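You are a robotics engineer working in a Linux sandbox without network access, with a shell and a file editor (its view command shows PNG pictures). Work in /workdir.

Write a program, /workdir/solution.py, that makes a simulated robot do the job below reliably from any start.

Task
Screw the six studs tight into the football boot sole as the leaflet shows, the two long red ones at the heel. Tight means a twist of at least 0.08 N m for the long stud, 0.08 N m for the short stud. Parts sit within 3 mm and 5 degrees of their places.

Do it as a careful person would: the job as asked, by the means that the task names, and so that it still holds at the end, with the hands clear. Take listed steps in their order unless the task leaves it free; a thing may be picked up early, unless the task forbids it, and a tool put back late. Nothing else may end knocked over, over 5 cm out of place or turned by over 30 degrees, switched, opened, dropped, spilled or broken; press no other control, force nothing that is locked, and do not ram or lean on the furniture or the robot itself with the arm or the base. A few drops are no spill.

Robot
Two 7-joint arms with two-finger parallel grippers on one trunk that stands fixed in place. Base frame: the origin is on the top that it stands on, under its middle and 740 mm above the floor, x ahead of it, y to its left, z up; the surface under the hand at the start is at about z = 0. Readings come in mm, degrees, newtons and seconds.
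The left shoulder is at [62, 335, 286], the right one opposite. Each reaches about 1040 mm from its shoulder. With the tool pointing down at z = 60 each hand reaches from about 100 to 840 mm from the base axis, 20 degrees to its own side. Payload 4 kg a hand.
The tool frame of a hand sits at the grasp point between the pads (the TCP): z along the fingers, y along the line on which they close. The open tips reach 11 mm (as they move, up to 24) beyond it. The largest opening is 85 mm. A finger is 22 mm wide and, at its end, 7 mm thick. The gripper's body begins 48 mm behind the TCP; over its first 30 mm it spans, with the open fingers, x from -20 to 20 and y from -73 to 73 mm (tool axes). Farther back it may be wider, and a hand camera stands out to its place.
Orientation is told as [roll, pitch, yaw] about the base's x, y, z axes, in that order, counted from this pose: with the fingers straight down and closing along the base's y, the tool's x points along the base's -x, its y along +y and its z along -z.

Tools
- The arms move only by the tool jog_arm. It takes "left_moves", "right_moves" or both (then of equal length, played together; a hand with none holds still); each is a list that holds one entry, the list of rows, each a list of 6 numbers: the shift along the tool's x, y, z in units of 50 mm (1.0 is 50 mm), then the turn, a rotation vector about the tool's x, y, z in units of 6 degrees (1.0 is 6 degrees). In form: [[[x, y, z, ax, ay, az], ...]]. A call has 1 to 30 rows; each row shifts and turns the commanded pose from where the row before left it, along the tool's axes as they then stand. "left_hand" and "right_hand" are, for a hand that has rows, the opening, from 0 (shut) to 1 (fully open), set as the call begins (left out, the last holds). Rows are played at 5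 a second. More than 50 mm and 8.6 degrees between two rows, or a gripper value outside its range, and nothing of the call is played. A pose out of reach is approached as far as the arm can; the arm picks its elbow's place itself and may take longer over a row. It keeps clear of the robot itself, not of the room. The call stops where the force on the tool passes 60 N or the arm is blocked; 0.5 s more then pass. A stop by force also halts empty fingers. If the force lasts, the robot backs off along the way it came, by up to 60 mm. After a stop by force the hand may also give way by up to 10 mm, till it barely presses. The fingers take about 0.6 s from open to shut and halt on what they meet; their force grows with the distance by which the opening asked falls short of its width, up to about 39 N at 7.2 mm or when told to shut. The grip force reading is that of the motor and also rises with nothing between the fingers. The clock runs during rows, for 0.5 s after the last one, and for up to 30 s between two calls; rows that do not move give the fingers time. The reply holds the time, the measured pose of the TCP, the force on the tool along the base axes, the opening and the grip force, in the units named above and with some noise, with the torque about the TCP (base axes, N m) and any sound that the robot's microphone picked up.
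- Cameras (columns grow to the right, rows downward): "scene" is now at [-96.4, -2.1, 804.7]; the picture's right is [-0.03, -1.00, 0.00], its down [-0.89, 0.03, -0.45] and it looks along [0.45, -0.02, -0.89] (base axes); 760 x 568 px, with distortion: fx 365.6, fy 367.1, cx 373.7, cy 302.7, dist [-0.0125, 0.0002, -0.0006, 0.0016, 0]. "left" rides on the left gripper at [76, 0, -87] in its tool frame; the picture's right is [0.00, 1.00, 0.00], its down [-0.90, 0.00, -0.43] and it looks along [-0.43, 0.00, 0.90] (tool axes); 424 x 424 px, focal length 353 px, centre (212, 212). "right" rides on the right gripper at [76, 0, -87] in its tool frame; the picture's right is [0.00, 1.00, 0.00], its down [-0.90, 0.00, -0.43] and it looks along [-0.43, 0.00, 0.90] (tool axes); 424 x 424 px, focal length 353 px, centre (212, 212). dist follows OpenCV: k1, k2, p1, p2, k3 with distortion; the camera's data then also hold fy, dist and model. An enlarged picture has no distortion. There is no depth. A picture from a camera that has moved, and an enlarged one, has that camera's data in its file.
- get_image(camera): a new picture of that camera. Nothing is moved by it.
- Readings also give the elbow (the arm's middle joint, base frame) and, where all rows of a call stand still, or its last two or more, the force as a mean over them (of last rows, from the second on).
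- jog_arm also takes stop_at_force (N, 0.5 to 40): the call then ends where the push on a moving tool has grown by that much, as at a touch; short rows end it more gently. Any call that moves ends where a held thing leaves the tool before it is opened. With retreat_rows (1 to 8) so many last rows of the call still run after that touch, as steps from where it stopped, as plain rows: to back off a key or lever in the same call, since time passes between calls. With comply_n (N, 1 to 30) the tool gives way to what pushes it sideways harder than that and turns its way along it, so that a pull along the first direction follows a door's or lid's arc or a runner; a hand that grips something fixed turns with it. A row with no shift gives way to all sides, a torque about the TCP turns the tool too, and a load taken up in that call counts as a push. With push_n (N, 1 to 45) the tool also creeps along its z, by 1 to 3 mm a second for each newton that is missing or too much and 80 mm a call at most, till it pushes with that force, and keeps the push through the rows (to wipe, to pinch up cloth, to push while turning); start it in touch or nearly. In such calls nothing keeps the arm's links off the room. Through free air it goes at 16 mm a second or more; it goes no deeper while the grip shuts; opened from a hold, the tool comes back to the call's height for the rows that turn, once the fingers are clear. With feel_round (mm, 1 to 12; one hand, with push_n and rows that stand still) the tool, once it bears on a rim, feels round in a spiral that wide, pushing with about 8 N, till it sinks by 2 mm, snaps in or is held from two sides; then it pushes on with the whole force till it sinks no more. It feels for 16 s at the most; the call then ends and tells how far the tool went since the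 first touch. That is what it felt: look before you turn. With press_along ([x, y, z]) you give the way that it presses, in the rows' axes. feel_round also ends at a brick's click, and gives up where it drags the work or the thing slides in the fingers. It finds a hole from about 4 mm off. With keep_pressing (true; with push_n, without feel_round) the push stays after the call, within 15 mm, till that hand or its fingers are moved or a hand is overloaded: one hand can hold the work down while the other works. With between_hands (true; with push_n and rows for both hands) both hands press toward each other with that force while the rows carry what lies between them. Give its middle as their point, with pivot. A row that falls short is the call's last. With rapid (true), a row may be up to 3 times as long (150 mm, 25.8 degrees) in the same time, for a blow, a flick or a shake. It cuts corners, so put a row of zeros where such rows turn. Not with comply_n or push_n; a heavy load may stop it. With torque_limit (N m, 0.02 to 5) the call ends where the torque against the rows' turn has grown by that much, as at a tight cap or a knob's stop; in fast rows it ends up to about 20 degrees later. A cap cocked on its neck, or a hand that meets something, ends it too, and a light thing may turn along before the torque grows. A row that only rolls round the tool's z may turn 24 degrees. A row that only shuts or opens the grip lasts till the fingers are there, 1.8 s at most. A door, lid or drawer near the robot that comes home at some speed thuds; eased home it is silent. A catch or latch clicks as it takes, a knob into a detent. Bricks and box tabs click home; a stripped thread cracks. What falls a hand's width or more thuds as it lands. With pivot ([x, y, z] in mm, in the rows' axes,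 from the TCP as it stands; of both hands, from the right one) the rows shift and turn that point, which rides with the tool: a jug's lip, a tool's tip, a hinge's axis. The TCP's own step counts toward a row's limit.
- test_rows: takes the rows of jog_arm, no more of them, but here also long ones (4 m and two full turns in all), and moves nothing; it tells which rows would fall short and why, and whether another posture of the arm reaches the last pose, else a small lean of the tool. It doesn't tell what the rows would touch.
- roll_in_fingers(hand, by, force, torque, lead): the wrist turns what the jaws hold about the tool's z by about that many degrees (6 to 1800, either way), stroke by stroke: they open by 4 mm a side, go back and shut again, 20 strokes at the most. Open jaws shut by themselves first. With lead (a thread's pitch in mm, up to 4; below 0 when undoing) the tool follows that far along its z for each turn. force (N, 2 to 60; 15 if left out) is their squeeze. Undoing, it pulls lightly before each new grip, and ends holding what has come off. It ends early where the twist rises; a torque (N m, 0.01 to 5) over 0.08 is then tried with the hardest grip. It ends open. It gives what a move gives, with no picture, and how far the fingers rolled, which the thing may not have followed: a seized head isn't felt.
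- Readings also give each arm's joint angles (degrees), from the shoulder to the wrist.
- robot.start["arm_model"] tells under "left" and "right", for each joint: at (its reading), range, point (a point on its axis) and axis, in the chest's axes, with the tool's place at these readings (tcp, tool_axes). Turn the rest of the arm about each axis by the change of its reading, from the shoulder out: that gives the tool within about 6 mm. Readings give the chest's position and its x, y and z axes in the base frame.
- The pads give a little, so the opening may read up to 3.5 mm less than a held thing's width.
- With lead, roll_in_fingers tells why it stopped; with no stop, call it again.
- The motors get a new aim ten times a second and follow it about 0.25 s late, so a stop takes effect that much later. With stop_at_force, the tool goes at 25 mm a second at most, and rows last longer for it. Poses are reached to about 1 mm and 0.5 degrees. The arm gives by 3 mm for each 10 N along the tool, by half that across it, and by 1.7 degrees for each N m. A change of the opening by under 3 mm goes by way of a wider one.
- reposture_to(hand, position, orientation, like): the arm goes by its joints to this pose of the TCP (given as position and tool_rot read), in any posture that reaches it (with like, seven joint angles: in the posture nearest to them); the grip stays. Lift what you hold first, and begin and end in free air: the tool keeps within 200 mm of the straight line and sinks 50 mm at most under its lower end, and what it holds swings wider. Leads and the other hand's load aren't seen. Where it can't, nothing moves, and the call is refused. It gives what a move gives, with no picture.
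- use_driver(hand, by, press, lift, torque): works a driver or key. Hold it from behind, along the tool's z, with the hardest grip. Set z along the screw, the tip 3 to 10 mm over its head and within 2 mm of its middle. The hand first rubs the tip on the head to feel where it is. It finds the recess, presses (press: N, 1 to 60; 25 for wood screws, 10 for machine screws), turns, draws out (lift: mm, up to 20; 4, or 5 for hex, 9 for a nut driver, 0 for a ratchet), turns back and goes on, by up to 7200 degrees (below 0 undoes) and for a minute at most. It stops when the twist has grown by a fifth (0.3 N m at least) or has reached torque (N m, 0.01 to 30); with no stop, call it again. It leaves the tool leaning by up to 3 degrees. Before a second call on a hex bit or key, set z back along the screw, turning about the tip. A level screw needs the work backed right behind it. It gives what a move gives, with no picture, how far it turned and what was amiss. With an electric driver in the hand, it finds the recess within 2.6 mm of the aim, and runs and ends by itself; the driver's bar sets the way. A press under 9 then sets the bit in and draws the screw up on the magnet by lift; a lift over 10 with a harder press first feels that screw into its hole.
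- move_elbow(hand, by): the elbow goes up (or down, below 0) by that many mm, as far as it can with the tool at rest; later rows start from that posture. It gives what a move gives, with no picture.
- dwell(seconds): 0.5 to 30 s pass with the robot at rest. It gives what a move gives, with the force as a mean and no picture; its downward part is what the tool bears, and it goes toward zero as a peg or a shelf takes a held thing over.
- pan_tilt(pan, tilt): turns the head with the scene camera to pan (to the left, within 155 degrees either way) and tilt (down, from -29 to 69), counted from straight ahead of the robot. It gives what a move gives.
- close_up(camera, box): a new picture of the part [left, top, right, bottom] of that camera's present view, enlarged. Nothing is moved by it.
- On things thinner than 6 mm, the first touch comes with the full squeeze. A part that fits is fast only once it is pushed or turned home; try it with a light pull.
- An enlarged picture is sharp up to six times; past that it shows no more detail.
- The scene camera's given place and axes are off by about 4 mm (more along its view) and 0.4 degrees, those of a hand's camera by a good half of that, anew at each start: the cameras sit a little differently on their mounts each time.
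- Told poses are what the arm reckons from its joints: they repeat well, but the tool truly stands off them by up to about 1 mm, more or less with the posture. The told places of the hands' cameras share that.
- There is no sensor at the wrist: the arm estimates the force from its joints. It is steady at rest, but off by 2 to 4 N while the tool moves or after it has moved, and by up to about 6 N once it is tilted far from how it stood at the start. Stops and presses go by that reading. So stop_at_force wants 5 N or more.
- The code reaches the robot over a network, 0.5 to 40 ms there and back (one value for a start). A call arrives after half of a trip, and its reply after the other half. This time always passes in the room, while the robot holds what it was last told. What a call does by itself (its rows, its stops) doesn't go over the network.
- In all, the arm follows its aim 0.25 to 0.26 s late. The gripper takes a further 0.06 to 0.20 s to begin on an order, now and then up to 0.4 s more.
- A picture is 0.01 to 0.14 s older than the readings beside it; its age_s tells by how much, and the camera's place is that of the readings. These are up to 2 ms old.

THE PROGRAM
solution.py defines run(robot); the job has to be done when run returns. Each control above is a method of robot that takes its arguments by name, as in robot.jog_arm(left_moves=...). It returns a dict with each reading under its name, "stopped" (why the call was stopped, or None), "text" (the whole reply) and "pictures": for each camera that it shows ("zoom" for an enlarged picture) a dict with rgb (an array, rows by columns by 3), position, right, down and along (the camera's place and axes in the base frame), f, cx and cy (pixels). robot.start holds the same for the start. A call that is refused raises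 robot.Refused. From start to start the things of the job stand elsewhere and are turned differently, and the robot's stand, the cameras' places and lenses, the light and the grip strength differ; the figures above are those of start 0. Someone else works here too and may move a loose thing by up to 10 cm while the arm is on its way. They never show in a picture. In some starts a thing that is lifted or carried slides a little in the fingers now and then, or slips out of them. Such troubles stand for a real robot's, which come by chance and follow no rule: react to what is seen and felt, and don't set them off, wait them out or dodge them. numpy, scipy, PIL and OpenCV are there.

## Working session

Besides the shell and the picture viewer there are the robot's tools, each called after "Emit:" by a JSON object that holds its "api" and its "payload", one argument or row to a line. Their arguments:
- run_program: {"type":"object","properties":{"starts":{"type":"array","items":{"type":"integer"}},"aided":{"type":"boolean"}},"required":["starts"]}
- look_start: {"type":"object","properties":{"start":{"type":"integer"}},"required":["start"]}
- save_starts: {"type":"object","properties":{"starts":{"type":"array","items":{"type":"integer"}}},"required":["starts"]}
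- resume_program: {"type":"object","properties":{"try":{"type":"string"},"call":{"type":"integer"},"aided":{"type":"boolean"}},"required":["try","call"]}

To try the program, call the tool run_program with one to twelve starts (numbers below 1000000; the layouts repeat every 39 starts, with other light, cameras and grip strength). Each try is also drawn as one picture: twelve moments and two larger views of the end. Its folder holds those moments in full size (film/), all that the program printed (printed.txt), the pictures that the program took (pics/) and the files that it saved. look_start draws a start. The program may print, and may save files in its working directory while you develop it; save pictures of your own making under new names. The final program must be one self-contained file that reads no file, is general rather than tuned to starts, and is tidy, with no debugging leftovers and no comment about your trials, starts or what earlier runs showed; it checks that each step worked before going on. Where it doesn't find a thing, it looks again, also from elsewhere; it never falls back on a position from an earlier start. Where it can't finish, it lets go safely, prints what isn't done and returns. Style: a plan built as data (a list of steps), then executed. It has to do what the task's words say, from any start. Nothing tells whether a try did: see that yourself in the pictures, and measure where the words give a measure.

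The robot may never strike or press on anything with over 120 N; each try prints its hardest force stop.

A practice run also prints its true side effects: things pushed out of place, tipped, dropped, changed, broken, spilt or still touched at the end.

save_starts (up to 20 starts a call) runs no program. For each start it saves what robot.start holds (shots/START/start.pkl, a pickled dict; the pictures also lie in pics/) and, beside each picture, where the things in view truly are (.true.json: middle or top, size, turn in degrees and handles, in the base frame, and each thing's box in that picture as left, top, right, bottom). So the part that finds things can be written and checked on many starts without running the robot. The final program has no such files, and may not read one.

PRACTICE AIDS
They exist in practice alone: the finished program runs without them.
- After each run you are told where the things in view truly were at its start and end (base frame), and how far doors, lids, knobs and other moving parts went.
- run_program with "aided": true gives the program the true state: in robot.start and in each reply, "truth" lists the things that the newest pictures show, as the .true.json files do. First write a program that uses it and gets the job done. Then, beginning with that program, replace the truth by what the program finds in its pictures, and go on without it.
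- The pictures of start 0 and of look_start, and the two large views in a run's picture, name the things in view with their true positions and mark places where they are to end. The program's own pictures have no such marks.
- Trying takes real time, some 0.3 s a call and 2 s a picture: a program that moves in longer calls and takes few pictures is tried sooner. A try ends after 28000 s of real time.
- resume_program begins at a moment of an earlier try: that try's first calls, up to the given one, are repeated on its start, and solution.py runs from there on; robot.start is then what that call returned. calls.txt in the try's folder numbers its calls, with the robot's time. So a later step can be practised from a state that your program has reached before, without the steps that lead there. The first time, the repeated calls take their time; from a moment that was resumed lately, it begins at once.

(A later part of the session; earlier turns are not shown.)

```bash
cd /workdir; cat src/c_shapes.py src/d_view.py src/g_find.py
```

```text
# ---------------------------------------------------------------- edge models of the parts

def ring(radius, z, count):
    """Edge points (place and direction) along a circle."""
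    c, s, _ = turn(2, np.arange(count) * 360 / count)[:, :, 0].T
    return np.column_stack([radius * c, radius * s, np.full(count, z), -s, c, 0 * c])


def line(start, end, count):
    start, end = np.array(start, float), np.array(end, float)
    share = (np.arange(count)[:, None] + 0.5) / count
    return np.hstack([start + share * (end - start), np.tile(unit(end - start), (count, 1))])


def outline(corners, step):
    """Edge points round a closed polygon."""
    return np.vstack([line(a, b, int(distance(a, b) / step) + 1) for a, b in zip(corners, np.roll(corners, -1, 0))])


def rectangle(middle, half, z, step):
    return outline([[*(np.multiply(half, signs) + middle), z] for signs in ((1, 1), (-1, 1), (-1, -1), (1, -1))], step)


def prism(radius_below, radius_above, bottom, top, sides):
    """A convex solid as rows of planes: normal . point <= offset."""
    slope = (radius_below - radius_above) / (top - bottom)
    c, s, _ = turn(2, (np.arange(sides) + 0.5) * 360 / sides)[:, :, 0].T
    walls = np.column_stack([c, s, np.full(sides, slope), np.full(sides, radius_below + slope * bottom)])
    return np.vstack([walls / np.hypot(1, slope), [0, 0, 1, top], [0, 0, -1, -bottom]])


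def block(low, high):
    return np.column_stack([np.vstack([np.eye(3), -np.eye(3)]), np.r_[high, -np.array(low, float)]])


def placed(pose, solid):
    normals = solid[:, :3] @ pose[:3, :3].T
    return np.column_stack([normals, solid[:, 3] + normals @ pose[:3, 3]])


def hidden(points, eye, solids):
    """Which points lie behind one of the solids, seen from the eye."""
    result = np.zeros(len(points), bool)
    for solid in solids:
        rate = (eye - points) @ solid[:, :3].T + 1e-9
        share = (solid[:, 3] - 0.12 - points @ solid[:, :3].T) / rate
        result |= np.where(rate < 0, share, 0).max(1).clip(0) < np.where(rate > 0, share, 1).min(1).clip(None, 1)
    return result


@dataclass
class Shape:
    edges: np.ndarray
    solids: list = field(default_factory=list)

    def seen(self, pose, eye, blockers=()):
        """The edge points that show from the eye, in the shape's own frame."""
        solids = [placed(pose, solid) for solid in self.solids] + list(blockers)
        return self.edges[~hidden(carry(pose, self.edges[:, :3]), eye, solids)]


def stud_shape(top):
    corners = CORNER_RADIUS * turn(2, np.arange(7) * 60)[:, :2, 0]
    edges = [ring(FLANGE_RADIUS, 0, 48), ring(FLANGE_RADIUS, 1.25, 48), ring(7.25, top, 24), ring(6.2, top + 2.2, 30),
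             ring(THREAD_RADIUS, 1 - THREAD_LENGTH, 12)]
    for a, b in zip(corners, corners[1:]):
        edges += [line([*a, FLANGE_TOP], [*a, top], int(top / 1.5)), line([*a, top], [*b, top], 6),
                  line([*a, FLANGE_TOP], [*b, FLANGE_TOP], 6)]
    solids = [prism(FLANGE_RADIUS, FLANGE_RADIUS, 0, 1.25, 24), prism(FLANGE_RADIUS, 8.3, 1.25, FLANGE_TOP, 24),
              prism(FLAT_RADIUS, FLAT_RADIUS, 1.25, top, 6), prism(7.25, 6.2, top, top + 2.2, 24),
              prism(6.2, 2.5, top + 2.2, top + DOME_HEIGHT, 24),
              prism(THREAD_RADIUS, THREAD_RADIUS, 1 - THREAD_LENGTH, 0, 12)]
    return Shape(np.vstack(edges), solids)


def socket_shape():
    edges = [ring(10.78, 0, 48), ring(10.78, -1.45, 48), ring(4.97, 0, 36), ring(3.78, 0, 24)]
    return Shape(np.vstack(edges), [prism(10.78, 10.78, -3, 0, 24)])


def board_shape():
    edges = [rectangle((0, 0), BOARD_HALF, BOARD_HEIGHT, 12)]
    return Shape(np.vstack(edges + [rectangle(place, HOLDER_HALF, HOLDER_HEIGHT, 7) for place in HOLDERS]))


def sole_shape():
    rings = [ring(10.85, SOCKET_HEIGHT, 10) + [x, y, 0, 0, 0, 0] for x, y in SOCKETS.values()]
    return Shape(np.vstack(rings + [outline([(x, y, SOLE_HEIGHT) for x, y in SOLE_OUTLINE], 10)]))


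def leaflet_shape():
    foot, top = (0, LEAFLET_HALF, 0), (LEAFLET_LEAN, LEAFLET_HALF, LEAFLET_HEIGHT)
    return Shape(outline(np.array([foot, top, top, foot]) * [[1, 1, 1], [1, 1, 1], [1, -1, 1], [1, -1, 1]], 15))


def open_pads_shape():
    """The outline of the open pads as their own camera sees it."""
    edges, near, far, tip = [], 8.6, -10.8, fingertip(FULL_OPENING)
    for inner, outer in np.outer((-1, 1), (FULL_OPENING / 2, FULL_OPENING / 2 + 8.4)):
        edges += [line([near, inner, tip], [near, outer, tip], 8), line([near, inner, tip], [far, inner, tip], 12),
                  line([far, inner, tip], [far, inner, tip - 30], 12),
                  line([near, outer, tip], [near, outer, tip - 20], 10)]
    return Shape(np.vstack(edges))


def hand_solids(tool, opening):
    """What the hand hides from its own camera: pads, finger links and the gripper's body."""
    tip, inner, half = fingertip(opening) + 0.3, opening / 2 - 0.3, PAD_HALF_WIDTH + 0.3
    finger = [block((-half, inner, -90), (half, inner + 8.8, tip)),
              block((-half, inner, -90), (half, inner + 15, tip - 8)),
              block((-half - 3, inner + 4, -90), (half + 3, inner + 22, tip - 24)),
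              block((-20, inner + 5, -90), (20, 70, tip - 45))]
    return [placed(tool @ frame(rotation=turn(2, side)), solid) for side in (0, 180)
            for solid in finger + [block((-22, 0, -90), (22, 70, -48))]]


STUD_SHAPES = {kind: stud_shape(top) for kind, top in HEX_TOP.items()}
SOCKET_SHAPE, PADS_SHAPE = socket_shape(), open_pads_shape()
BOARD_SHAPE, SOLE_SHAPE, LEAFLET_SHAPE = board_shape(), sole_shape(), leaflet_shape()
TABLE_SHAPE = Shape(rectangle(-np.array(TABLE_SIZE) / 2, np.array(TABLE_SIZE) / 2, 0, 25))


def lowest_point(kind, pose):
    ends = [(0, 0, -THREAD_LENGTH), (0, 0, HEX_TOP[kind] + DOME_HEIGHT)]
    points = carry(pose, np.vstack([STUD_SHAPES[kind].edges[:, :3], ends]))
    return points[points[:, 2].argmin()]


# ---------------------------------------------------------------- pictures

class Camera:
    """A pinhole camera in the base frame."""

    def __init__(self, eye, axes, focal, centre, size):
        self.eye, self.axes, self.focal = np.array(eye, float), np.array(axes, float), focal
        self.centre, self.size = np.array(centre) - 0.5, np.array(size)

    def project(self, points):
        local = (np.asarray(points) - self.eye) @ self.axes.T
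        return self.centre + self.focal * local[..., :2] / np.maximum(local[..., 2:], 1)

    def shows(self, points, border=0):
        pixels = self.project(points)
        return ((pixels >= border) & (pixels <= self.size - 1 - border)).all(-1)

    def hit(self, pixel, point, normal=UP):
        """Where a pixel's ray meets the plane through the point."""
        ray = np.append((pixel - self.centre) / self.focal, 1) @ self.axes
        return self.eye + ray * ((point - self.eye) @ normal) / (ray @ normal)

    def scale(self, point):
        """Pixels per mm at a point."""
        return self.focal / max((point - self.eye) @ self.axes[2], 1)


class View(Camera):
    """An enlarged (and so undistorted) picture, with the means to lay edge models on it."""

    def __init__(self, picture, eye):
        self.rgb = picture["rgb"]
        super().__init__(eye, [picture[name] for name in ("right", "down", "along")], picture["f"],
                         (picture["cx"], picture["cy"]), self.rgb.shape[1::-1])
        smooth = cv2.GaussianBlur(np.sqrt(self.rgb.astype(np.float32)), (0, 0), 1.1)
        self.slopes = [cv2.Sobel(smooth, -1, 1, 0) / 8, cv2.Sobel(smooth, -1, 0, 1) / 8]
        self.faint = 0.04 + 2.5 * float(np.median(np.linalg.norm(self.slopes[0], axis=-1)))

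    def trace(self, edges, pose):
        """Pixels and picture normals of edge points."""
        pixels = self.project(carry(pose, edges[:, :3]))
        along = unit(self.project(carry(pose, edges[:, :3] + 0.01 * edges[:, 3:])) - pixels)
        return pixels, along[..., ::-1] * [1, -1]

    def nearest_edges(self, pixels, normals, reach):
        """For each pixel, the way along its normal to a picture edge, and how clear that edge is (0 to 1)."""
        steps = np.arange(-reach - 1, reach + 1.1, 0.5)
        places = (pixels[:, None] + steps[:, None] * normals[:, None]).astype(np.float32)
        dx, dy = (cv2.remap(slope, places, None, cv2.INTER_LINEAR) for slope in self.slopes)
        nx, ny = normals.T[:, :, None, None]
        across = np.linalg.norm(dx * nx + dy * ny, axis=-1)
        sideways = np.linalg.norm(dx * ny - dy * nx, axis=-1)
        clear = across ** 2 / (across ** 2 + self.faint ** 2 + 4 * sideways ** 2)
        before, middle, after = across[:, :-2], across[:, 1:-1], across[:, 2:]
        peaks = (middle >= before) & (middle > after)
        merit = peaks * clear[:, 1:-1] * middle ** 0.25 * np.exp(-0.5 * (steps[1:-1] / reach) ** 2)
        best = np.arange(len(pixels)), merit.argmax(1)
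        nudge = 0.25 * (before - after)[best] / np.minimum((before - 2 * middle + after)[best], -1e-6)
        return steps[1:-1][best[1]] + nudge.clip(-0.5, 0.5), (peaks * clear[:, 1:-1])[best]

    def refine(self, shape, guess, slack, reaches, blockers=()):
        """Fit a pose to the picture's edges. The slack gives the expected errors along and about the base axes.

        Returns the share of the shape's visible edges that the picture shows, and the pose.
        """
        def posed(change):
            return frame(guess[:3, 3] + change[:3],
                         Rotation.from_rotvec(change[3:], degrees=True).as_matrix() @ guess[:3, :3])

        change, stiffness = np.zeros(6), 1 / np.square(slack)
        for reach in reaches:
            edges = shape.seen(posed(change), self.eye, blockers)
            edges = edges[self.shows(carry(posed(change), edges[:, :3]), 3)]
            if len(edges) < 20:
                return 0.0, guess
            pixels, normals = self.trace(edges, posed(change))
            gaps, clear = self.nearest_edges(pixels, normals, reach)
            moved = [self.project(carry(posed(change + 0.01 * e), edges[:, :3])) for e in np.eye(6)]
            rates = np.sum((moved - pixels) * normals, axis=-1).T / 0.01
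            step = np.zeros(6)
            for tolerance in reach * np.array([0.6, 0.6, 0.3, 0.3]):
                weighted = rates.T * clear / (1 + ((gaps - rates @ step) / tolerance) ** 2)
                step = np.linalg.solve(weighted @ rates + np.diag(stiffness), weighted @ gaps - stiffness * change)
            change = change + step
        return float(np.mean(clear * np.exp(-((gaps - rates @ step) / 1.3) ** 2))), posed(change)

    def least_support(self, shape, pose, blockers):
        """Like the score of refine, but for the worst direction, so that a bundle of parallel lines does not pass."""
        pixels, normals = self.trace(shape.seen(pose, self.eye, blockers), pose)
        if len(pixels) < 20:
            return 0.0
        gaps, clear = self.nearest_edges(pixels, normals, 2.0)
        shown = normals.T * clear * np.exp(-(gaps / 1.3) ** 2)
        return eigh(shown @ normals, normals.T @ normals + np.eye(2))[0][0]

    def edge_maps(self, shrink):
        """Small, widened maps of the picture's edges, one for each of twelve directions."""
        dx, dy = self.slopes
        xx, xy, yy = (dx * dx).sum(-1), (dx * dy).sum(-1), (dy * dy).sum(-1)
        wide = cv2.GaussianBlur(xx + yy, (0, 0), 3)
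        maps = []
        for c, s, _ in turn(2, np.arange(12) * 15)[:, :, 0].astype(np.float32):
            across = c * c * xx + 2 * c * s * xy + s * s * yy
            clear = across / (across + 2 * self.faint ** 2 + 6 * (xx + yy - across) + 0.3 * wide)
            clear = cv2.dilate(clear, np.ones((shrink + 1 | 1,) * 2, np.uint8))
            maps.append(cv2.GaussianBlur(clear, (0, 0), 0.6 * shrink)[::shrink, ::shrink])
        return np.array(maps)

    def locate(self, shape, guesses, reach, slack, blockers=(), normal=UP, tries=6):
        """Slide each guess by up to reach in the plane with the normal, then refine the most promising ones."""
        scale = self.scale(guesses[0][:3, 3])
        shrink = max(1, round(scale / 2.5))
        span = int(reach * scale / shrink) + 1
        maps = np.pad(self.edge_maps(shrink), ((0, 0), (span, span), (span, span)))
        windows = np.lib.stride_tricks.sliding_window_view(maps, (2 * span + 1,) * 2, axis=(1, 2))
        found = []
        for guess in guesses:
            edges = shape.seen(guess, self.eye, blockers)
            edges = edges[self.shows(carry(guess, edges[:, :3]), shrink)]
            if len(edges) < 20:
                continue
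            pixels, normals = self.trace(edges, guess)
            columns, rows = np.round(pixels / shrink).astype(int).T
            match = windows[np.round(heading(normals) / 15).astype(int) % 12, rows, columns].mean(0)
            shift = (np.array(np.unravel_index(match.argmax(), match.shape))[::-1] - span) * shrink
            place = self.hit(self.project(guess[:3, 3]) + shift, guess[:3, 3], normal)
            found.append((match.max(), frame(place, guess[:3, :3])))
        found.sort(key=lambda entry: -entry[0])
        reaches = np.maximum(scale * np.array([0.9, 0.7, 0.5, 0.35, 0.25, 0.2]), 1.5)
        fits = [self.refine(shape, pose, slack, reaches, blockers) for _, pose in found[:tries]]
        return max(fits, key=lambda fit: fit[0], default=(0.0, guesses[0]))

    def search(self, shape, poses, step, slack, tries=4):
        """Like locate, for large shapes: try each of many poses that lie about a step apart."""
        scale = self.scale(poses[len(poses) // 2, :3, 3])
        shrink = max(1, round(0.4 * step * scale))
        maps = np.pad(self.edge_maps(shrink), ((0, 0), (1, 1), (1, 1)), constant_values=0.15)
        matches = []
        for batch in np.array_split(poses, len(poses) // 1000 + 1):
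            pixels, normals = self.trace(shape.edges, batch)
            cells = np.clip(np.round(pixels / shrink) + 1, 0, np.array(maps.shape[:0:-1]) - 1).astype(int)
            matches.extend(maps[np.round(heading(normals) / 15).astype(int) % 12, cells[..., 1], cells[..., 0]].mean(1))
        reaches = np.maximum(scale * step * np.array([0.8, 0.6, 0.4, 0.3, 0.2, 0.1]), 2.0)
        fits = [self.refine(shape, poses[i], slack, reaches) for i in np.argsort(matches)[::-1][:tries]]
        return max(fits, key=lambda fit: fit[0] * self.shows(carry(fit[1], shape.edges[:, :3])).mean())


# ---------------------------------------------------------------- finding things in pictures

FLAT_SLACK = (10, 10, 0.01, 0.01, 0.01, 3)
STUD_SLACK = (3, 3, 3, 10, 10, 10)


def find_table(view):
    return view.search(TABLE_SHAPE, flat_poses(np.arange(520, 960, 10), np.arange(380, 900, 10)), 10, FLAT_SLACK)


def find_leaflet(view, corner):
    poses = flat_poses(corner[0] - np.arange(120, 440, 12), corner[1] - np.arange(190, 1000, 14), np.arange(-21, 22, 3))
    return view.search(LEAFLET_SHAPE, poses, 14, FLAT_SLACK)


def balanced(view):
    """The picture's three colours, with the cast taken out."""
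    rgb = cv2.GaussianBlur(view.rgb, (0, 0), 1.0).astype(np.float32) + 4
    ratios = (rgb / rgb[..., 1:2]).reshape(-1, 3)[::7]
    greyish = ratios[np.abs(ratios - 1).max(1) < 0.16]
    return np.moveaxis(rgb / (np.median(greyish, axis=0) if len(greyish) > 500 else 1), -1, 0)


def colour_masks(view):
    r, g, b = balanced(view)
    return {"red": (r > 1.9 * g) & (r > 1.7 * b) & (g < b + 0.15 * r), "teal": (g > 1.25 * r) & (b > 1.15 * r),
            "tan": (r > 1.1 * g) & (r < 1.8 * g) & (g > 1.18 * b)}


def patches(view, mask, height, least, most):
    """The middle pixels of a mask's patches whose size, at that height, is in the range (mm²); largest first."""
    _, _, stats, middles = cv2.connectedComponentsWithStats(mask.astype(np.uint8))
    sized = [(area / view.scale(view.hit(middle, height * UP)) ** 2, middle)
             for area, middle in zip(stats[1:, cv2.CC_STAT_AREA], middles[1:]) if area > 8]
    return [middle for area, middle in sorted(sized, key=lambda entry: -entry[0]) if least < area < most]


def find_anchored(view, shape, pixels, anchors, height):
    """Fit a level shape, given that one of its anchors shows at one of the pixels."""
    spins = turn(2, np.arange(0, 360, 3))
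    poses = [frame(view.hit(pixel, height * UP) - spins @ [*anchor, height], spins)
             for pixel in pixels for anchor in anchors]
    if not poses:
        return 0.0, None
    score, pose = view.search(shape, np.concatenate(poses), 7, FLAT_SLACK)
    return score * min(1.0, 2 * view.shows(carry(pose, shape.edges[:, :3])).mean()), pose


def on_table(view, room, pixels, height):
    """Those of the pixels that look on the table, not on the furniture."""
    places = np.reshape([view.hit(pixel, height * UP) for pixel in pixels], (-1, 3))
    free = ~hidden(places, view.eye, [box.solid() for box in room.screens()]) & (room.inside_table(places) > 10)
    return [pixel for pixel, keep in zip(pixels, free) if keep]


def find_sole(view, room):
    masks = colour_masks(view)
    pixels = on_table(view, room, patches(view, masks["teal"] | masks["red"], SOCKET_HEIGHT, 110, 520), SOCKET_HEIGHT)
    return find_anchored(view, SOLE_SHAPE, pixels[:12], SOCKETS.values(), SOCKET_HEIGHT)


def is_socket(view, room, socket, blockers):
    """Whether the sole round the place of a socket looks like that socket's part of it, and no other's."""
    place = room.socket(socket)
    reaches = view.scale(place) * np.array([4, 3, 2, 1.5, 1])
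    scores = {name: view.refine(SOLE_SHAPE, shifted(room.sole, place - room.socket(name)), (1, 1, 1, 0.01, 0.01, 2),
                                reaches, blockers)[0] for name in SOCKETS}
    return scores[socket] >= 0.8 * max(scores.values())


def find_boards(view, room):
    """Scores and poses of the boards in a picture."""
    pixels = on_table(view, room, patches(view, colour_masks(view)["tan"], HOLDER_HEIGHT, 1000, 2800), HOLDER_HEIGHT)
    boards = []
    for pixel in pixels:
        if all(distance(view.hit(pixel, HOLDER_HEIGHT * UP), pose[:3, 3]) > 90 for _, pose in boards):
            score, pose = find_anchored(view, BOARD_SHAPE, [pixel], HOLDERS, HOLDER_HEIGHT)
            if score > 0.35:
                boards.append((score, pose))
    return boards


def outline_scores(view, scale):
    """For each pixel, how well an outline of a stud's size closes round it, whatever the stud's brightness."""
    maps, size, rays = view.edge_maps(1), int(12.5 * scale) + 1, []
    for i, direction in enumerate(turn(2, np.arange(24) * 15)[:, :2, 0]):
        ends = np.round(size + np.outer((5.5, 12.5), direction) * scale).astype(int).tolist()
        kernel = cv2.line(np.zeros((2 * size + 1,) * 2, np.uint8), *ends, 1)
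        rays.append(cv2.dilate(maps[i % 12], kernel, borderValue=0))
    sectors = uniform_filter1d(rays, 7, axis=0, mode="wrap").clip(0)
    return cv2.GaussianBlur(np.sqrt(sectors.mean(0) * sectors.min(0)), (0, 0), 1.5)


def find_spots(view, room, blockers):
    """Rough places of what look like loose studs: red patches, and closed outlines round something grey."""
    scale = view.scale(view.hit(view.size / 2, 10 * UP))
    masks, scores = colour_masks(view), outline_scores(view, scale)
    small, wide = (cv2.getStructuringElement(cv2.MORPH_ELLIPSE, (int(mm * scale) | 1,) * 2) for mm in (5, 17))
    red, teal, tan = (cv2.filter2D(masks[name].astype(np.float32), -1, wide / wide.sum()) for name in masks)
    peaks = (scores >= cv2.dilate(scores, wide)) & (scores > 0.5) & (red < 0.1) & (tan < 0.6)
    lumps = cv2.morphologyEx(masks["red"].astype(np.uint8), cv2.MORPH_CLOSE, small)
    pixels = {"long": patches(view, cv2.morphologyEx(lumps, cv2.MORPH_OPEN, small), 15, 35, 900),
              "short": np.argwhere(peaks)[np.argsort(-scores[peaks]), ::-1]}
    spots = []
    for kind in pixels:
        for pixel in on_table(view, room, pixels[kind], 15):
            ray = np.array([view.hit(pixel, z * UP) for z in range(70, 9, -1)])
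            middle = ray[np.argmax(ray[:, 2] - room.height(ray) < 10.5)]
            sockets = SOCKETS if teal[int(pixel[1]), int(pixel[0])] > 0.1 else room.seated
            if (all(distance(middle[:2], room.socket(name)[:2]) > 17 for name in sockets)
                    and not hidden(middle[None], view.eye, blockers)[0]):
                spots.append(Stud(kind, frame(middle - UP * (HEX_TOP[kind] / 2 - 1))))
    return spots


def resting_turns():
    """Ways in which a loose stud may rest: upright, upside down, lying or leaning."""
    ways = [(0, 360, 10), (180, 360, 10), (100, 15, 30), (48, 20, 20), (24, 30, 20), (74, 30, 30), (126, 30, 30)]
    return np.array([turn(2, yaw) @ turn(1, tilt) @ turn(2, spin) for tilt, yaw_step, spin_step in ways
                     for yaw in range(0, 360, yaw_step) for spin in range(0, 60, spin_step)])


def slid_to_height(pose, eye, point, height):
    """Slide a pose along the line of sight until its point is at the height."""
    return shifted(pose, (point - eye) * (height - point[2]) / (point - eye)[2])


def measure_loose(view, room, spot, blockers):
    """Fit a stud at a spot, and set it down on what it most likely rests on."""
    shape, turns = STUD_SHAPES[spot.kind], resting_turns()
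    guesses = frame(spot.middle - turns[:, :, 2] * (HEX_TOP[spot.kind] / 2 - 1), turns)
    _, pose = view.locate(shape, guesses, 9, STUD_SLACK, blockers, tries=14)
    sight = unit(pose[:3, 3] - view.eye)
    guesses = [shifted(pose, depth * sight) @ frame(rotation=turn(2, spin))
               for depth in (0, -6, 6) for spin in range(0, 60, 10)]
    _, pose = view.locate(shape, guesses, 2, STUD_SLACK, blockers, tries=len(guesses))
    score = view.least_support(shape, pose, blockers)
    tilt = angle_between(pose[:3, 2], UP)
    if tilt < 5 or tilt > 175:
        pose = swung(pose, Stud(spot.kind, pose).middle, onto(pose[:3, 2], UP * np.sign(pose[2, 2])))
    lowest = lowest_point(spot.kind, pose)
    level = room.height(lowest[None])[0]
    if level == HOLDER_HEIGHT and tilt < 5 and any(distance(lowest[:2], h[:2, 3]) < 5 for h in room.holders()):
        level -= THREAD_LENGTH
    if abs(lowest[2] - level) < 6:
        pose = slid_to_height(pose, view.eye, lowest, level)
    return score, Stud(spot.kind, pose, True)
```

```bash
cd /workdir; cat build.sh; ./build.sh; python -m pyflakes solution.py 2>&1 | head; python - <<'E'
import ast,re
s=open('/workdir/solution.py').read(); t=ast.parse(s)
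names=set()
for n in ast.walk(t):
    if isinstance(n,(ast.FunctionDef,ast.ClassDef)): names.add(n.name)
    if isinstance(n,(ast.Import,ast.ImportFrom)): names|={a.asname or a.name for a in n.names}
for n in t.body:
    if isinstance(n,ast.Assign):
        for x in ast.walk(n.targets[0]):
            if isinstance(x,ast.Name): names.add(x.id)
print([n for n in names if len(re.findall(r'\b'+n+r'\b',s))<2])
print(len(s.split('\n')),max(map(len,s.split('\n'))))
print(re.findall(r'.*(?:open\(|truth|pickle|print\().*',s))
E
```

```text
#!/bin/bash
cd /workdir; cat src/*.py "$@" > solution.py; python3 -m pyflakes solution.py 2>/dev/null; python3 -c "import ast;ast.parse(open('solution.py').read())"
python3.13: No module named pyflakes
['CAMERA_SIZE', 'run']
1753 120
['            print(f"While trying to {step.text}: {trouble}.")', '    print("Not done: " + "; ".join(undone) + "." if undone else "All six studs are tight.")']
```

```bash
cd /workdir; grep -n CAMERA_SIZE dev/*.py src/*.py; sed -i '/^CAMERA_SIZE = /d' src/a_head.py; ./build.sh; tail -12 solution.py; cp solution.py dev/final_candidate_1.py
```

```text
src/a_head.py:44:CAMERA_SIZE = (424, 424)
        except Trouble as trouble:
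            print(f"While trying to {step.text}: {trouble}.")
            troubled = True


def run(robot):
    job = Job(robot)
    execute(job, PLAN)
    if job.room.corner is not None:
        execute(job, PLAN[-1:])
    undone = [step.text for step in PLAN if not step.is_done(job, *step.arguments)]
    print("Not done: " + "; ".join(undone) + "." if undone else "All six studs are tight.")
```

Emit:
{"api": "run_program", "payload": {
  "starts": [100,101,102,103,104,105,106,107,108,109,110,111]
}}

```text
start 100: the program ran to its end; ended at 1735 s after 484 calls; force stops 0; side effects: none; picture: runs/022_start100/film.png
truly, at the start (base frame, mm): boot sole middle [257.0, 51.0, 29.0], turned 47.0 degrees; long stud middle [338.0, -239.0, 21.0], turned 91.0 degrees; short stud middle [302.0, 301.0, 10.0], turned 124.0 degrees; short stud middle [246.0, -158.0, 10.0], turned 113.0 degrees; short stud middle [432.0, 435.0, 10.0], turned 0.0 degrees; short stud middle [240.0, -340.0, 10.0], turned 133.0 degrees; second stud board middle [337.0, -238.0, 11.0], turned -97.0 degrees; studding leaflet middle [610.0, 333.0, 133.0], turned -88.0 degrees; stud board middle [308.0, 428.0, 11.0], turned -90.0 degrees
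truly, at the end (base frame, mm): boot sole middle [257.0, 51.0, 29.0], turned 47.0 degrees; long stud middle [204.0, -36.0, 65.0], turned 99.0 degrees; long stud middle [174.0, -9.0, 65.0], turned 140.0 degrees; short stud middle [264.0, 92.0, 62.0], turned 170.0 degrees; short stud middle [336.0, 97.0, 62.0], turned 120.0 degrees; short stud middle [305.0, 55.0, 62.0], turned -40.0 degrees; short stud middle [293.0, 138.0, 62.0], turned 90.0 degrees
All six studs are tight.

start 101: the program ran to its end; ended at 2315 s after 765 calls; force stops 0; side effects: none; picture: runs/022_start101/film.png
truly, at the start (base frame, mm): boot sole middle [239.0, 210.0, 29.0], turned 111.0 degrees; long stud middle [328.0, -188.0, 12.0], turned -58.0 degrees; long stud middle [160.0, 650.0, 12.0], turned -132.0 degrees; short stud middle [85.0, 501.0, 10.0], turned -137.0 degrees; short stud middle [214.0, -36.0, 10.0], turned -151.0 degrees; short stud middle [254.0, 647.0, 10.0], turned -33.0 degrees; short stud middle [181.0, -298.0, 9.0], turned 81.0 degrees; stud board middle [224.0, 507.0, 11.0], turned -84.0 degrees; studding leaflet middle [485.0, 512.0, 133.0], turned -89.0 degrees; second stud board middle [198.0, -152.0, 11.0], turned -90.0 degrees
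truly, at the end (base frame, mm): boot sole middle [239.0, 210.0, 29.0], turned 110.0 degrees; long stud middle [256.0, 110.0, 65.0], turned 72.0 degrees; long stud middle [294.0, 124.0, 65.0], turned 170.0 degrees; short stud middle [258.0, 254.0, 62.0], turned 149.0 degrees; short stud middle [178.0, 281.0, 62.0], turned -160.0 degrees; short stud middle [206.0, 235.0, 62.0], turned -60.0 degrees; short stud middle [233.0, 302.0, 62.0], turned -170.0 degrees
While trying to set in the first heel stud: the stud is not where it was.
While trying to set in the second middle stud: the right arm did not arrive: stopped (right hand): the held thing left the tool; the commanded pose is now the measured one.
While trying to set in the first toe stud: the left arm did not arrive: stopped (left hand): the held thing left the tool; the commanded pose is now the measured one.
While trying to set in the second toe stud: the stud slipped out of the fingers.
While trying to set in the second toe stud: the left arm did not arrive: stopped (left hand): the held thing left the tool; the commanded pose is now the measured one.
While trying to set in the second toe stud: the right arm did not arrive: stopped (right hand): the held thing left the tool; the commanded pose is now the measured one.
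All six studs are tight.

start 102: the program ran to its end; ended at 1834 s after 539 calls; force stops 0; side effects: none; picture: runs/022_start102/film.png
truly, at the start (base frame, mm): boot sole middle [329.0, 138.0, 29.0], turned 75.0 degrees; long stud middle [323.0, -244.0, 18.0], turned -2.0 degrees; long stud middle [324.0, 476.0, 21.0], turned 158.0 degrees; short stud middle [173.0, 407.0, 10.0], turned -43.0 degrees; short stud middle [224.0, -57.0, 9.0], turned -159.0 degrees; short stud middle [364.0, 420.0, 19.0], turned 77.0 degrees; short stud middle [287.0, -350.0, 9.0], turned -151.0 degrees; studding leaflet middle [612.0, 381.0, 133.0], turned -92.0 degrees; second stud board middle [298.0, -202.0, 11.0], turned -90.0 degrees; stud board middle [363.0, 445.0, 11.0], turned -113.0 degrees
truly, at the end (base frame, mm): boot sole middle [329.0, 138.0, 29.0], turned 75.0 degrees; long stud middle [323.0, 36.0, 65.0], turned -160.0 degrees; long stud middle [284.0, 46.0, 65.0], turned 109.0 degrees; short stud middle [316.0, 177.0, 62.0], turned -30.0 degrees; short stud middle [378.0, 215.0, 62.0], turned 170.0 degrees; short stud middle [370.0, 163.0, 62.0], turned 80.0 degrees; short stud middle [321.0, 231.0, 62.0], turned 150.0 degrees
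While trying to set in the second heel stud: the stud is not where it was.
All six studs are tight.

start 103: the program ran to its end; ended at 1985 s after 614 calls; force stops 0; side effects: none; picture: runs/022_start103/film.png
truly, at the start (base frame, mm): boot sole middle [327.0, 153.0, 29.0], turned -60.0 degrees; long stud middle [386.0, -173.0, 18.0], turned -14.0 degrees; long stud middle [289.0, 532.0, 21.0], turned -134.0 degrees; short stud middle [270.0, 361.0, 19.0], turned -102.0 degrees; short stud middle [325.0, -142.0, 19.0], turned 143.0 degrees; short stud middle [368.0, 487.0, 19.0], turned 11.0 degrees; short stud middle [248.0, -390.0, 10.0], turned -92.0 degrees; studding leaflet middle [582.0, 347.0, 133.0], turned -85.0 degrees; second stud board middle [318.0, -212.0, 11.0], turned -91.0 degrees; stud board middle [284.0, 473.0, 11.0], turned -69.0 degrees
truly, at the end (base frame, mm): boot sole middle [327.0, 153.0, 29.0], turned -60.0 degrees; long stud middle [258.0, 229.0, 65.0], turned -49.0 degrees; long stud middle [293.0, 250.0, 65.0], turned -95.0 degrees; short stud middle [316.0, 107.0, 62.0], turned -70.0 degrees; short stud middle [348.0, 64.0, 62.0], turned 90.0 degrees; short stud middle [364.0, 134.0, 62.0], turned -49.0 degrees; short stud middle [399.0, 93.0, 62.0], turned -161.0 degrees
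While trying to set in the first toe stud: the stud slipped out of the fingers.
While trying to set in the second toe stud: the right arm did not arrive: stopped (right hand): the held thing left the tool; the commanded pose is now the measured one.
While trying to set in the second toe stud: the stud slipped out of the fingers.
All six studs are tight.

start 104: the program ran to its end; ended at 1787 s after 475 calls; force stops 0; side effects: none; picture: runs/022_start104/film.png
truly, at the start (base frame, mm): boot sole middle [227.0, 131.0, 29.0], turned 109.0 degrees; long stud middle [332.0, -182.0, 12.0], turned -69.0 degrees; long stud middle [96.0, 578.0, 12.0], turned 80.0 degrees; short stud middle [95.0, 427.0, 10.0], turned 70.0 degrees; short stud middle [196.0, -55.0, 19.0], turned -29.0 degrees; short stud middle [258.0, 484.0, 18.0], turned -88.0 degrees; short stud middle [229.0, -294.0, 9.0], turned -38.0 degrees; second stud board middle [196.0, -143.0, 11.0], turned -94.0 degrees; stud board middle [225.0, 525.0, 11.0], turned -96.0 degrees; studding leaflet middle [455.0, 427.0, 133.0], turned -93.0 degrees
truly, at the end (base frame, mm): boot sole middle [227.0, 131.0, 29.0], turned 109.0 degrees; long stud middle [279.0, 43.0, 65.0], turned 30.0 degrees; long stud middle [241.0, 30.0, 65.0], turned 20.0 degrees; short stud middle [247.0, 174.0, 62.0], turned -50.0 degrees; short stud middle [168.0, 203.0, 62.0], turned -80.0 degrees; short stud middle [194.0, 156.0, 62.0], turned -60.0 degrees; short stud middle [224.0, 223.0, 62.0], turned 120.0 degrees
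All six studs are tight.

start 105: the program ran to its end; ended at 1718 s after 490 calls; force stops 0; side effects: none; picture: runs/022_start105/film.png
truly, at the start (base frame, mm): boot sole middle [299.0, 73.0, 29.0], turned 178.0 degrees; long stud middle [411.0, -321.0, 12.0], turned -2.0 degrees; long stud middle [270.0, 401.0, 21.0], turned -69.0 degrees; short stud middle [265.0, 190.0, 10.0], turned 40.0 degrees; short stud middle [354.0, -303.0, 19.0], turned 48.0 degrees; short stud middle [368.0, 327.0, 10.0], turned -128.0 degrees; short stud middle [339.0, -500.0, 9.0], turned 157.0 degrees; studding leaflet middle [601.0, 292.0, 133.0], turned -84.0 degrees; second stud board middle [298.0, -352.0, 11.0], turned -90.0 degrees
truly, at the end (base frame, mm): boot sole middle [299.0, 72.0, 29.0], turned 178.0 degrees; long stud middle [398.0, 49.0, 65.0], turned -55.0 degrees; long stud middle [400.0, 89.0, 65.0], turned -160.0 degrees; short stud middle [266.0, 107.0, 62.0], turned 90.0 degrees; short stud middle [210.0, 44.0, 62.0], turned 80.0 degrees; short stud middle [263.0, 51.0, 62.0], turned -120.0 degrees; short stud middle [212.0, 103.0, 62.0], turned 120.0 degrees
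While trying to set in the second middle stud: the right hand was stopped: stopped in row 4 (right hand): the held thing left the tool; the commanded pose is now the measured one.
All six studs are tight.

start 106: the program ran to its end; ended at 1655 s after 450 calls; force stops 0; side effects: none; picture: runs/022_start106/film.png
truly, at the start (base frame, mm): boot sole middle [280.0, 112.0, 29.0], turned -11.0 degrees; long stud middle [344.0, -313.0, 18.0], turned -17.0 degrees; long stud middle [327.0, 475.0, 21.0], turned -119.0 degrees; short stud middle [225.0, 381.0, 19.0], turned -131.0 degrees; short stud middle [172.0, -214.0, 10.0], turned 11.0 degrees; short stud middle [429.0, 450.0, 10.0], turned -168.0 degrees; short stud middle [174.0, -323.0, 10.0], turned 97.0 degrees; studding leaflet middle [596.0, 391.0, 133.0], turned -85.0 degrees; second stud board middle [312.0, -263.0, 11.0], turned -103.0 degrees; stud board middle [289.0, 424.0, 11.0], turned -80.0 degrees
truly, at the end (base frame, mm): boot sole middle [280.0, 112.0, 29.0], turned -11.0 degrees; long stud middle [185.0, 150.0, 65.0], turned -147.0 degrees; long stud middle [178.0, 111.0, 65.0], turned -130.0 degrees; short stud middle [319.0, 128.0, 62.0], turned -120.0 degrees; short stud middle [362.0, 70.0, 62.0], turned 10.0 degrees; short stud middle [308.0, 74.0, 62.0], turned 150.0 degrees; short stud middle [373.0, 128.0, 62.0], turned 81.0 degrees
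All six studs are tight.

start 107: the program ran to its end; ended at 1677 s after 466 calls; force stops 0; side effects: none; picture: runs/022_start107/film.png
truly, at the start (base frame, mm): boot sole middle [263.0, 108.0, 29.0], turned -38.0 degrees; long stud middle [282.0, -240.0, 21.0], turned 151.0 degrees; short stud middle [260.0, -145.0, 19.0], turned -43.0 degrees; short stud middle [288.0, 501.0, 19.0], turned 111.0 degrees; short stud middle [111.0, -266.0, 9.0], turned 83.0 degrees; studding leaflet middle [553.0, 412.0, 133.0], turned -87.0 degrees; stud board middle [312.0, 508.0, 11.0], turned -99.0 degrees; second stud board middle [248.0, -202.0, 11.0], turned -90.0 degrees
truly, at the end (base frame, mm): boot sole middle [262.0, 108.0, 29.0], turned -38.0 degrees; long stud middle [170.0, 153.0, 65.0], turned 130.0 degrees; long stud middle [195.0, 185.0, 65.0], turned -57.0 degrees; short stud middle [304.0, 105.0, 62.0], turned -120.0 degrees; short stud middle [270.0, 61.0, 62.0], turned -102.0 degrees; short stud middle [351.0, 80.0, 62.0], turned -41.0 degrees; short stud middle [315.0, 33.0, 62.0], turned 30.0 degrees
All six studs are tight.

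start 108: the program ran to its end; ended at 1725 s after 478 calls; force stops 0; side effects: none; picture: runs/022_start108/film.png
truly, at the start (base frame, mm): boot sole middle [311.0, 75.0, 29.0], turned -25.0 degrees; long stud middle [409.0, -284.0, 12.0], turned -2.0 degrees; long stud middle [336.0, 549.0, 9.0], turned 40.0 degrees; short stud middle [239.0, 369.0, 10.0], turned 171.0 degrees; short stud middle [223.0, -197.0, 19.0], turned -8.0 degrees; short stud middle [350.0, 376.0, 19.0], turned 115.0 degrees; short stud middle [255.0, -348.0, 19.0], turned 101.0 degrees; second stud board middle [298.0, -252.0, 11.0], turned -90.0 degrees; studding leaflet middle [589.0, 352.0, 133.0], turned -85.0 degrees; stud board middle [349.0, 405.0, 11.0], turned -101.0 degrees
truly, at the end (base frame, mm): boot sole middle [312.0, 76.0, 29.0], turned -25.0 degrees; long stud middle [212.0, 98.0, 65.0], turned -40.0 degrees; long stud middle [229.0, 135.0, 65.0], turned 180.0 degrees; short stud middle [380.0, 15.0, 62.0], turned -160.0 degrees; short stud middle [330.0, 31.0, 62.0], turned -10.0 degrees; short stud middle [353.0, 82.0, 62.0], turned 70.0 degrees; short stud middle [405.0, 68.0, 62.0], turned 89.0 degrees
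All six studs are tight.

start 109: the program ran to its end; ended at 1820 s after 522 calls; force stops 0; side effects: none; picture: runs/022_start109/film.png
truly, at the start (base frame, mm): boot sole middle [283.0, 124.0, 29.0], turned 123.0 degrees; long stud middle [315.0, -144.0, 21.0], turned 107.0 degrees; short stud middle [218.0, 345.0, 9.0], turned -178.0 degrees; short stud middle [260.0, -99.0, 18.0], turned -100.0 degrees; short stud middle [277.0, 529.0, 19.0], turned -54.0 degrees; short stud middle [209.0, -338.0, 10.0], turned 157.0 degrees; studding leaflet middle [551.0, 472.0, 133.0], turned -90.0 degrees; stud board middle [276.0, 496.0, 11.0], turned -87.0 degrees; second stud board middle [256.0, -170.0, 11.0], turned -96.0 degrees
truly, at the end (base frame, mm): boot sole middle [283.0, 124.0, 29.0], turned 124.0 degrees; long stud middle [323.0, 30.0, 65.0], turned 50.0 degrees; long stud middle [356.0, 52.0, 65.0], turned 20.0 degrees; short stud middle [245.0, 140.0, 62.0], turned -179.0 degrees; short stud middle [207.0, 179.0, 62.0], turned 150.0 degrees; short stud middle [256.0, 211.0, 62.0], turned -50.0 degrees; short stud middle [291.0, 171.0, 62.0], turned 130.0 degrees
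While trying to set in the first toe stud: the stud is not where it was.
All six studs are tight.

start 110: the program ran to its end; ended at 1816 s after 517 calls; force stops 0; side effects: none; picture: runs/022_start110/film.png
truly, at the start (base frame, mm): boot sole middle [252.0, 104.0, 29.0], turned 159.0 degrees; long stud middle [337.0, -364.0, 21.0], turned -140.0 degrees; long stud middle [233.0, 499.0, 21.0], turned -47.0 degrees; short stud middle [246.0, 379.0, 19.0], turned -94.0 degrees; short stud middle [320.0, -146.0, 9.0], turned -3.0 degrees; short stud middle [368.0, 411.0, 19.0], turned -18.0 degrees; short stud middle [228.0, -394.0, 9.0], turned 143.0 degrees; studding leaflet middle [586.0, 288.0, 133.0], turned -86.0 degrees; stud board middle [300.0, 454.0, 11.0], turned -111.0 degrees; second stud board middle [350.0, -285.0, 11.0], turned -112.0 degrees
truly, at the end (base frame, mm): boot sole middle [252.0, 103.0, 29.0], turned 159.0 degrees; long stud middle [339.0, 50.0, 65.0], turned 130.0 degrees; long stud middle [353.0, 87.0, 65.0], turned -22.0 degrees; short stud middle [231.0, 146.0, 62.0], turned -129.0 degrees; short stud middle [158.0, 104.0, 62.0], turned 69.0 degrees; short stud middle [179.0, 159.0, 62.0], turned -10.0 degrees; short stud middle [211.0, 94.0, 62.0], turned 170.0 degrees
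While trying to set in the first heel stud: the right arm did not arrive: stopped (right hand): the held thing left the tool; the commanded pose is now the measured one.
All six studs are tight.

start 111: the program ran to its end; ended at 1772 s after 507 calls; force stops 0; side effects: none; picture: runs/022_start111/film.png
truly, at the start (base frame, mm): boot sole middle [344.0, 155.0, 29.0], turned -73.0 degrees; long stud middle [422.0, -234.0, 12.0], turned -113.0 degrees; short stud middle [433.0, -119.0, 9.0], turned 106.0 degrees; short stud middle [357.0, 479.0, 19.0], turned 109.0 degrees; short stud middle [349.0, -289.0, 19.0], turned -54.0 degrees; studding leaflet middle [618.0, 327.0, 133.0], turned -91.0 degrees; second stud board middle [295.0, -189.0, 11.0], turned -90.0 degrees; stud board middle [371.0, 475.0, 11.0], turned -74.0 degrees
truly, at the end (base frame, mm): boot sole middle [344.0, 155.0, 29.0], turned -73.0 degrees; long stud middle [295.0, 245.0, 65.0], turned 20.0 degrees; long stud middle [334.0, 256.0, 65.0], turned -100.0 degrees; short stud middle [401.0, 81.0, 62.0], turned -20.0 degrees; short stud middle [376.0, 128.0, 62.0], turned -30.0 degrees; short stud middle [323.0, 112.0, 62.0], turned -20.0 degrees; short stud middle [345.0, 63.0, 62.0], turned -20.0 degrees
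All six studs are tight.
```

View /workdir/runs/022_start101/film.png

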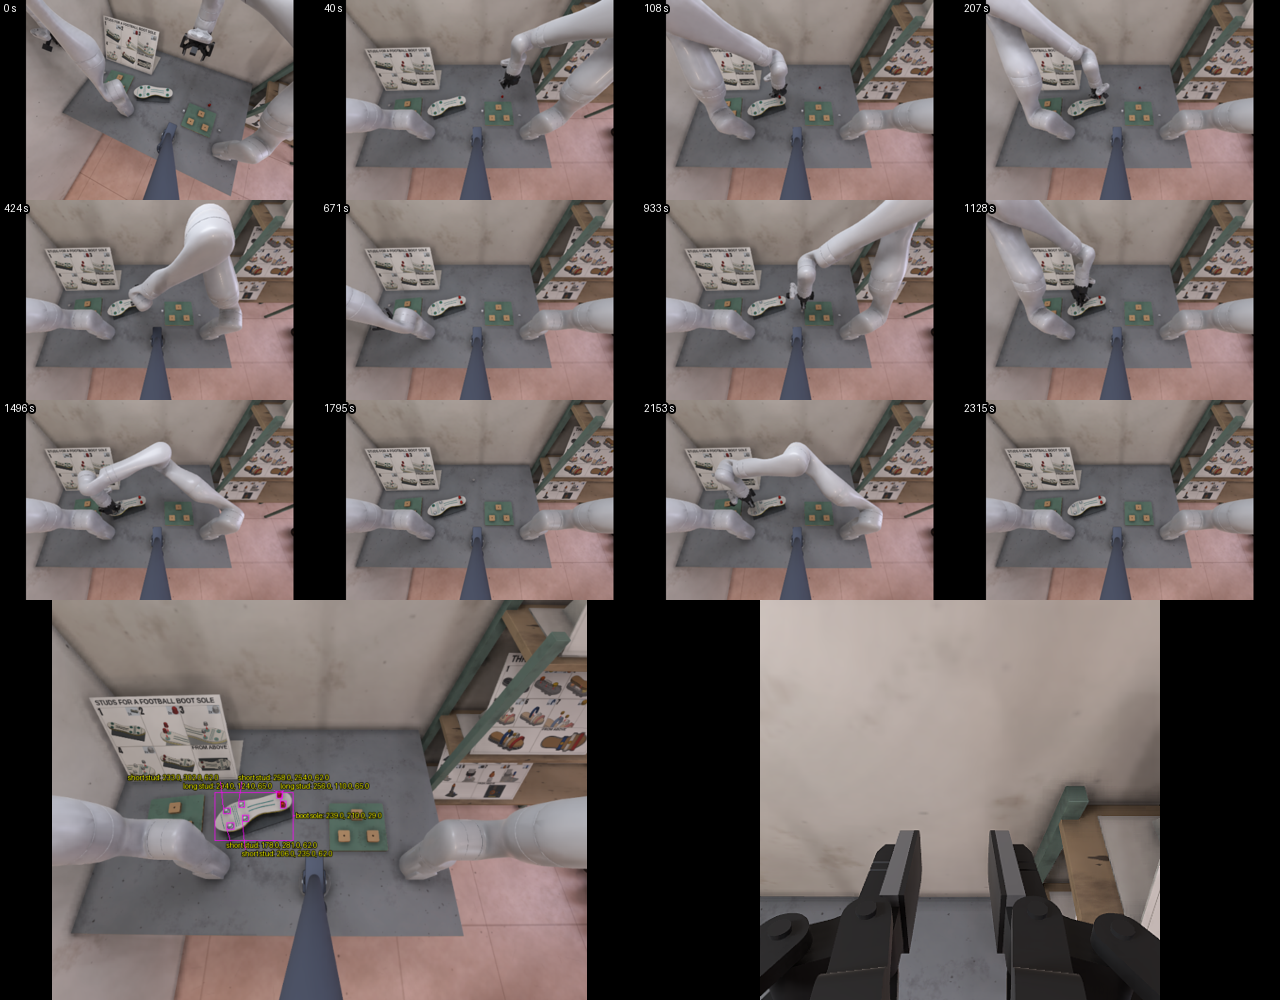

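```bash
cd /workdir; ls runs/022_start101 runs/022_start101/film; cat runs/022_start101/printed.txt | cut -c1-200; tail -3 runs/022_start101/calls.txt
```

```text
runs/022_start101:
calls.txt
film
film.png
pics
printed.txt
solution.py

runs/022_start101/film:
00_0s.png
01_40s.png
02_108s.png
03_207s.png
04_424s.png
05_671s.png
06_933s.png
07_1128s.png
08_1496s.png
09_1795s.png
10_2153s.png
11_2315s.png
While trying to set in the first heel stud: the stud is not where it was.
While trying to set in the second middle stud: the right arm did not arrive: stopped (right hand): the held thing left the tool; the commanded pose is now the measured one.
While trying to set in the first toe stud: the left arm did not arrive: stopped (left hand): the held thing left the tool; the commanded pose is now the measured one.
While trying to set in the second toe stud: the stud slipped out of the fingers.
While trying to set in the second toe stud: the left arm did not arrive: stopped (left hand): the held thing left the tool; the commanded pose is now the measured one.
While trying to set in the second toe stud: the right arm did not arrive: stopped (right hand): the held thing left the tool; the commanded pose is now the measured one.
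All six studs are tight.
755 2308.6 s jog_arm
756 2311.8 s reposture_to
757 2314.9 s reposture_to
```

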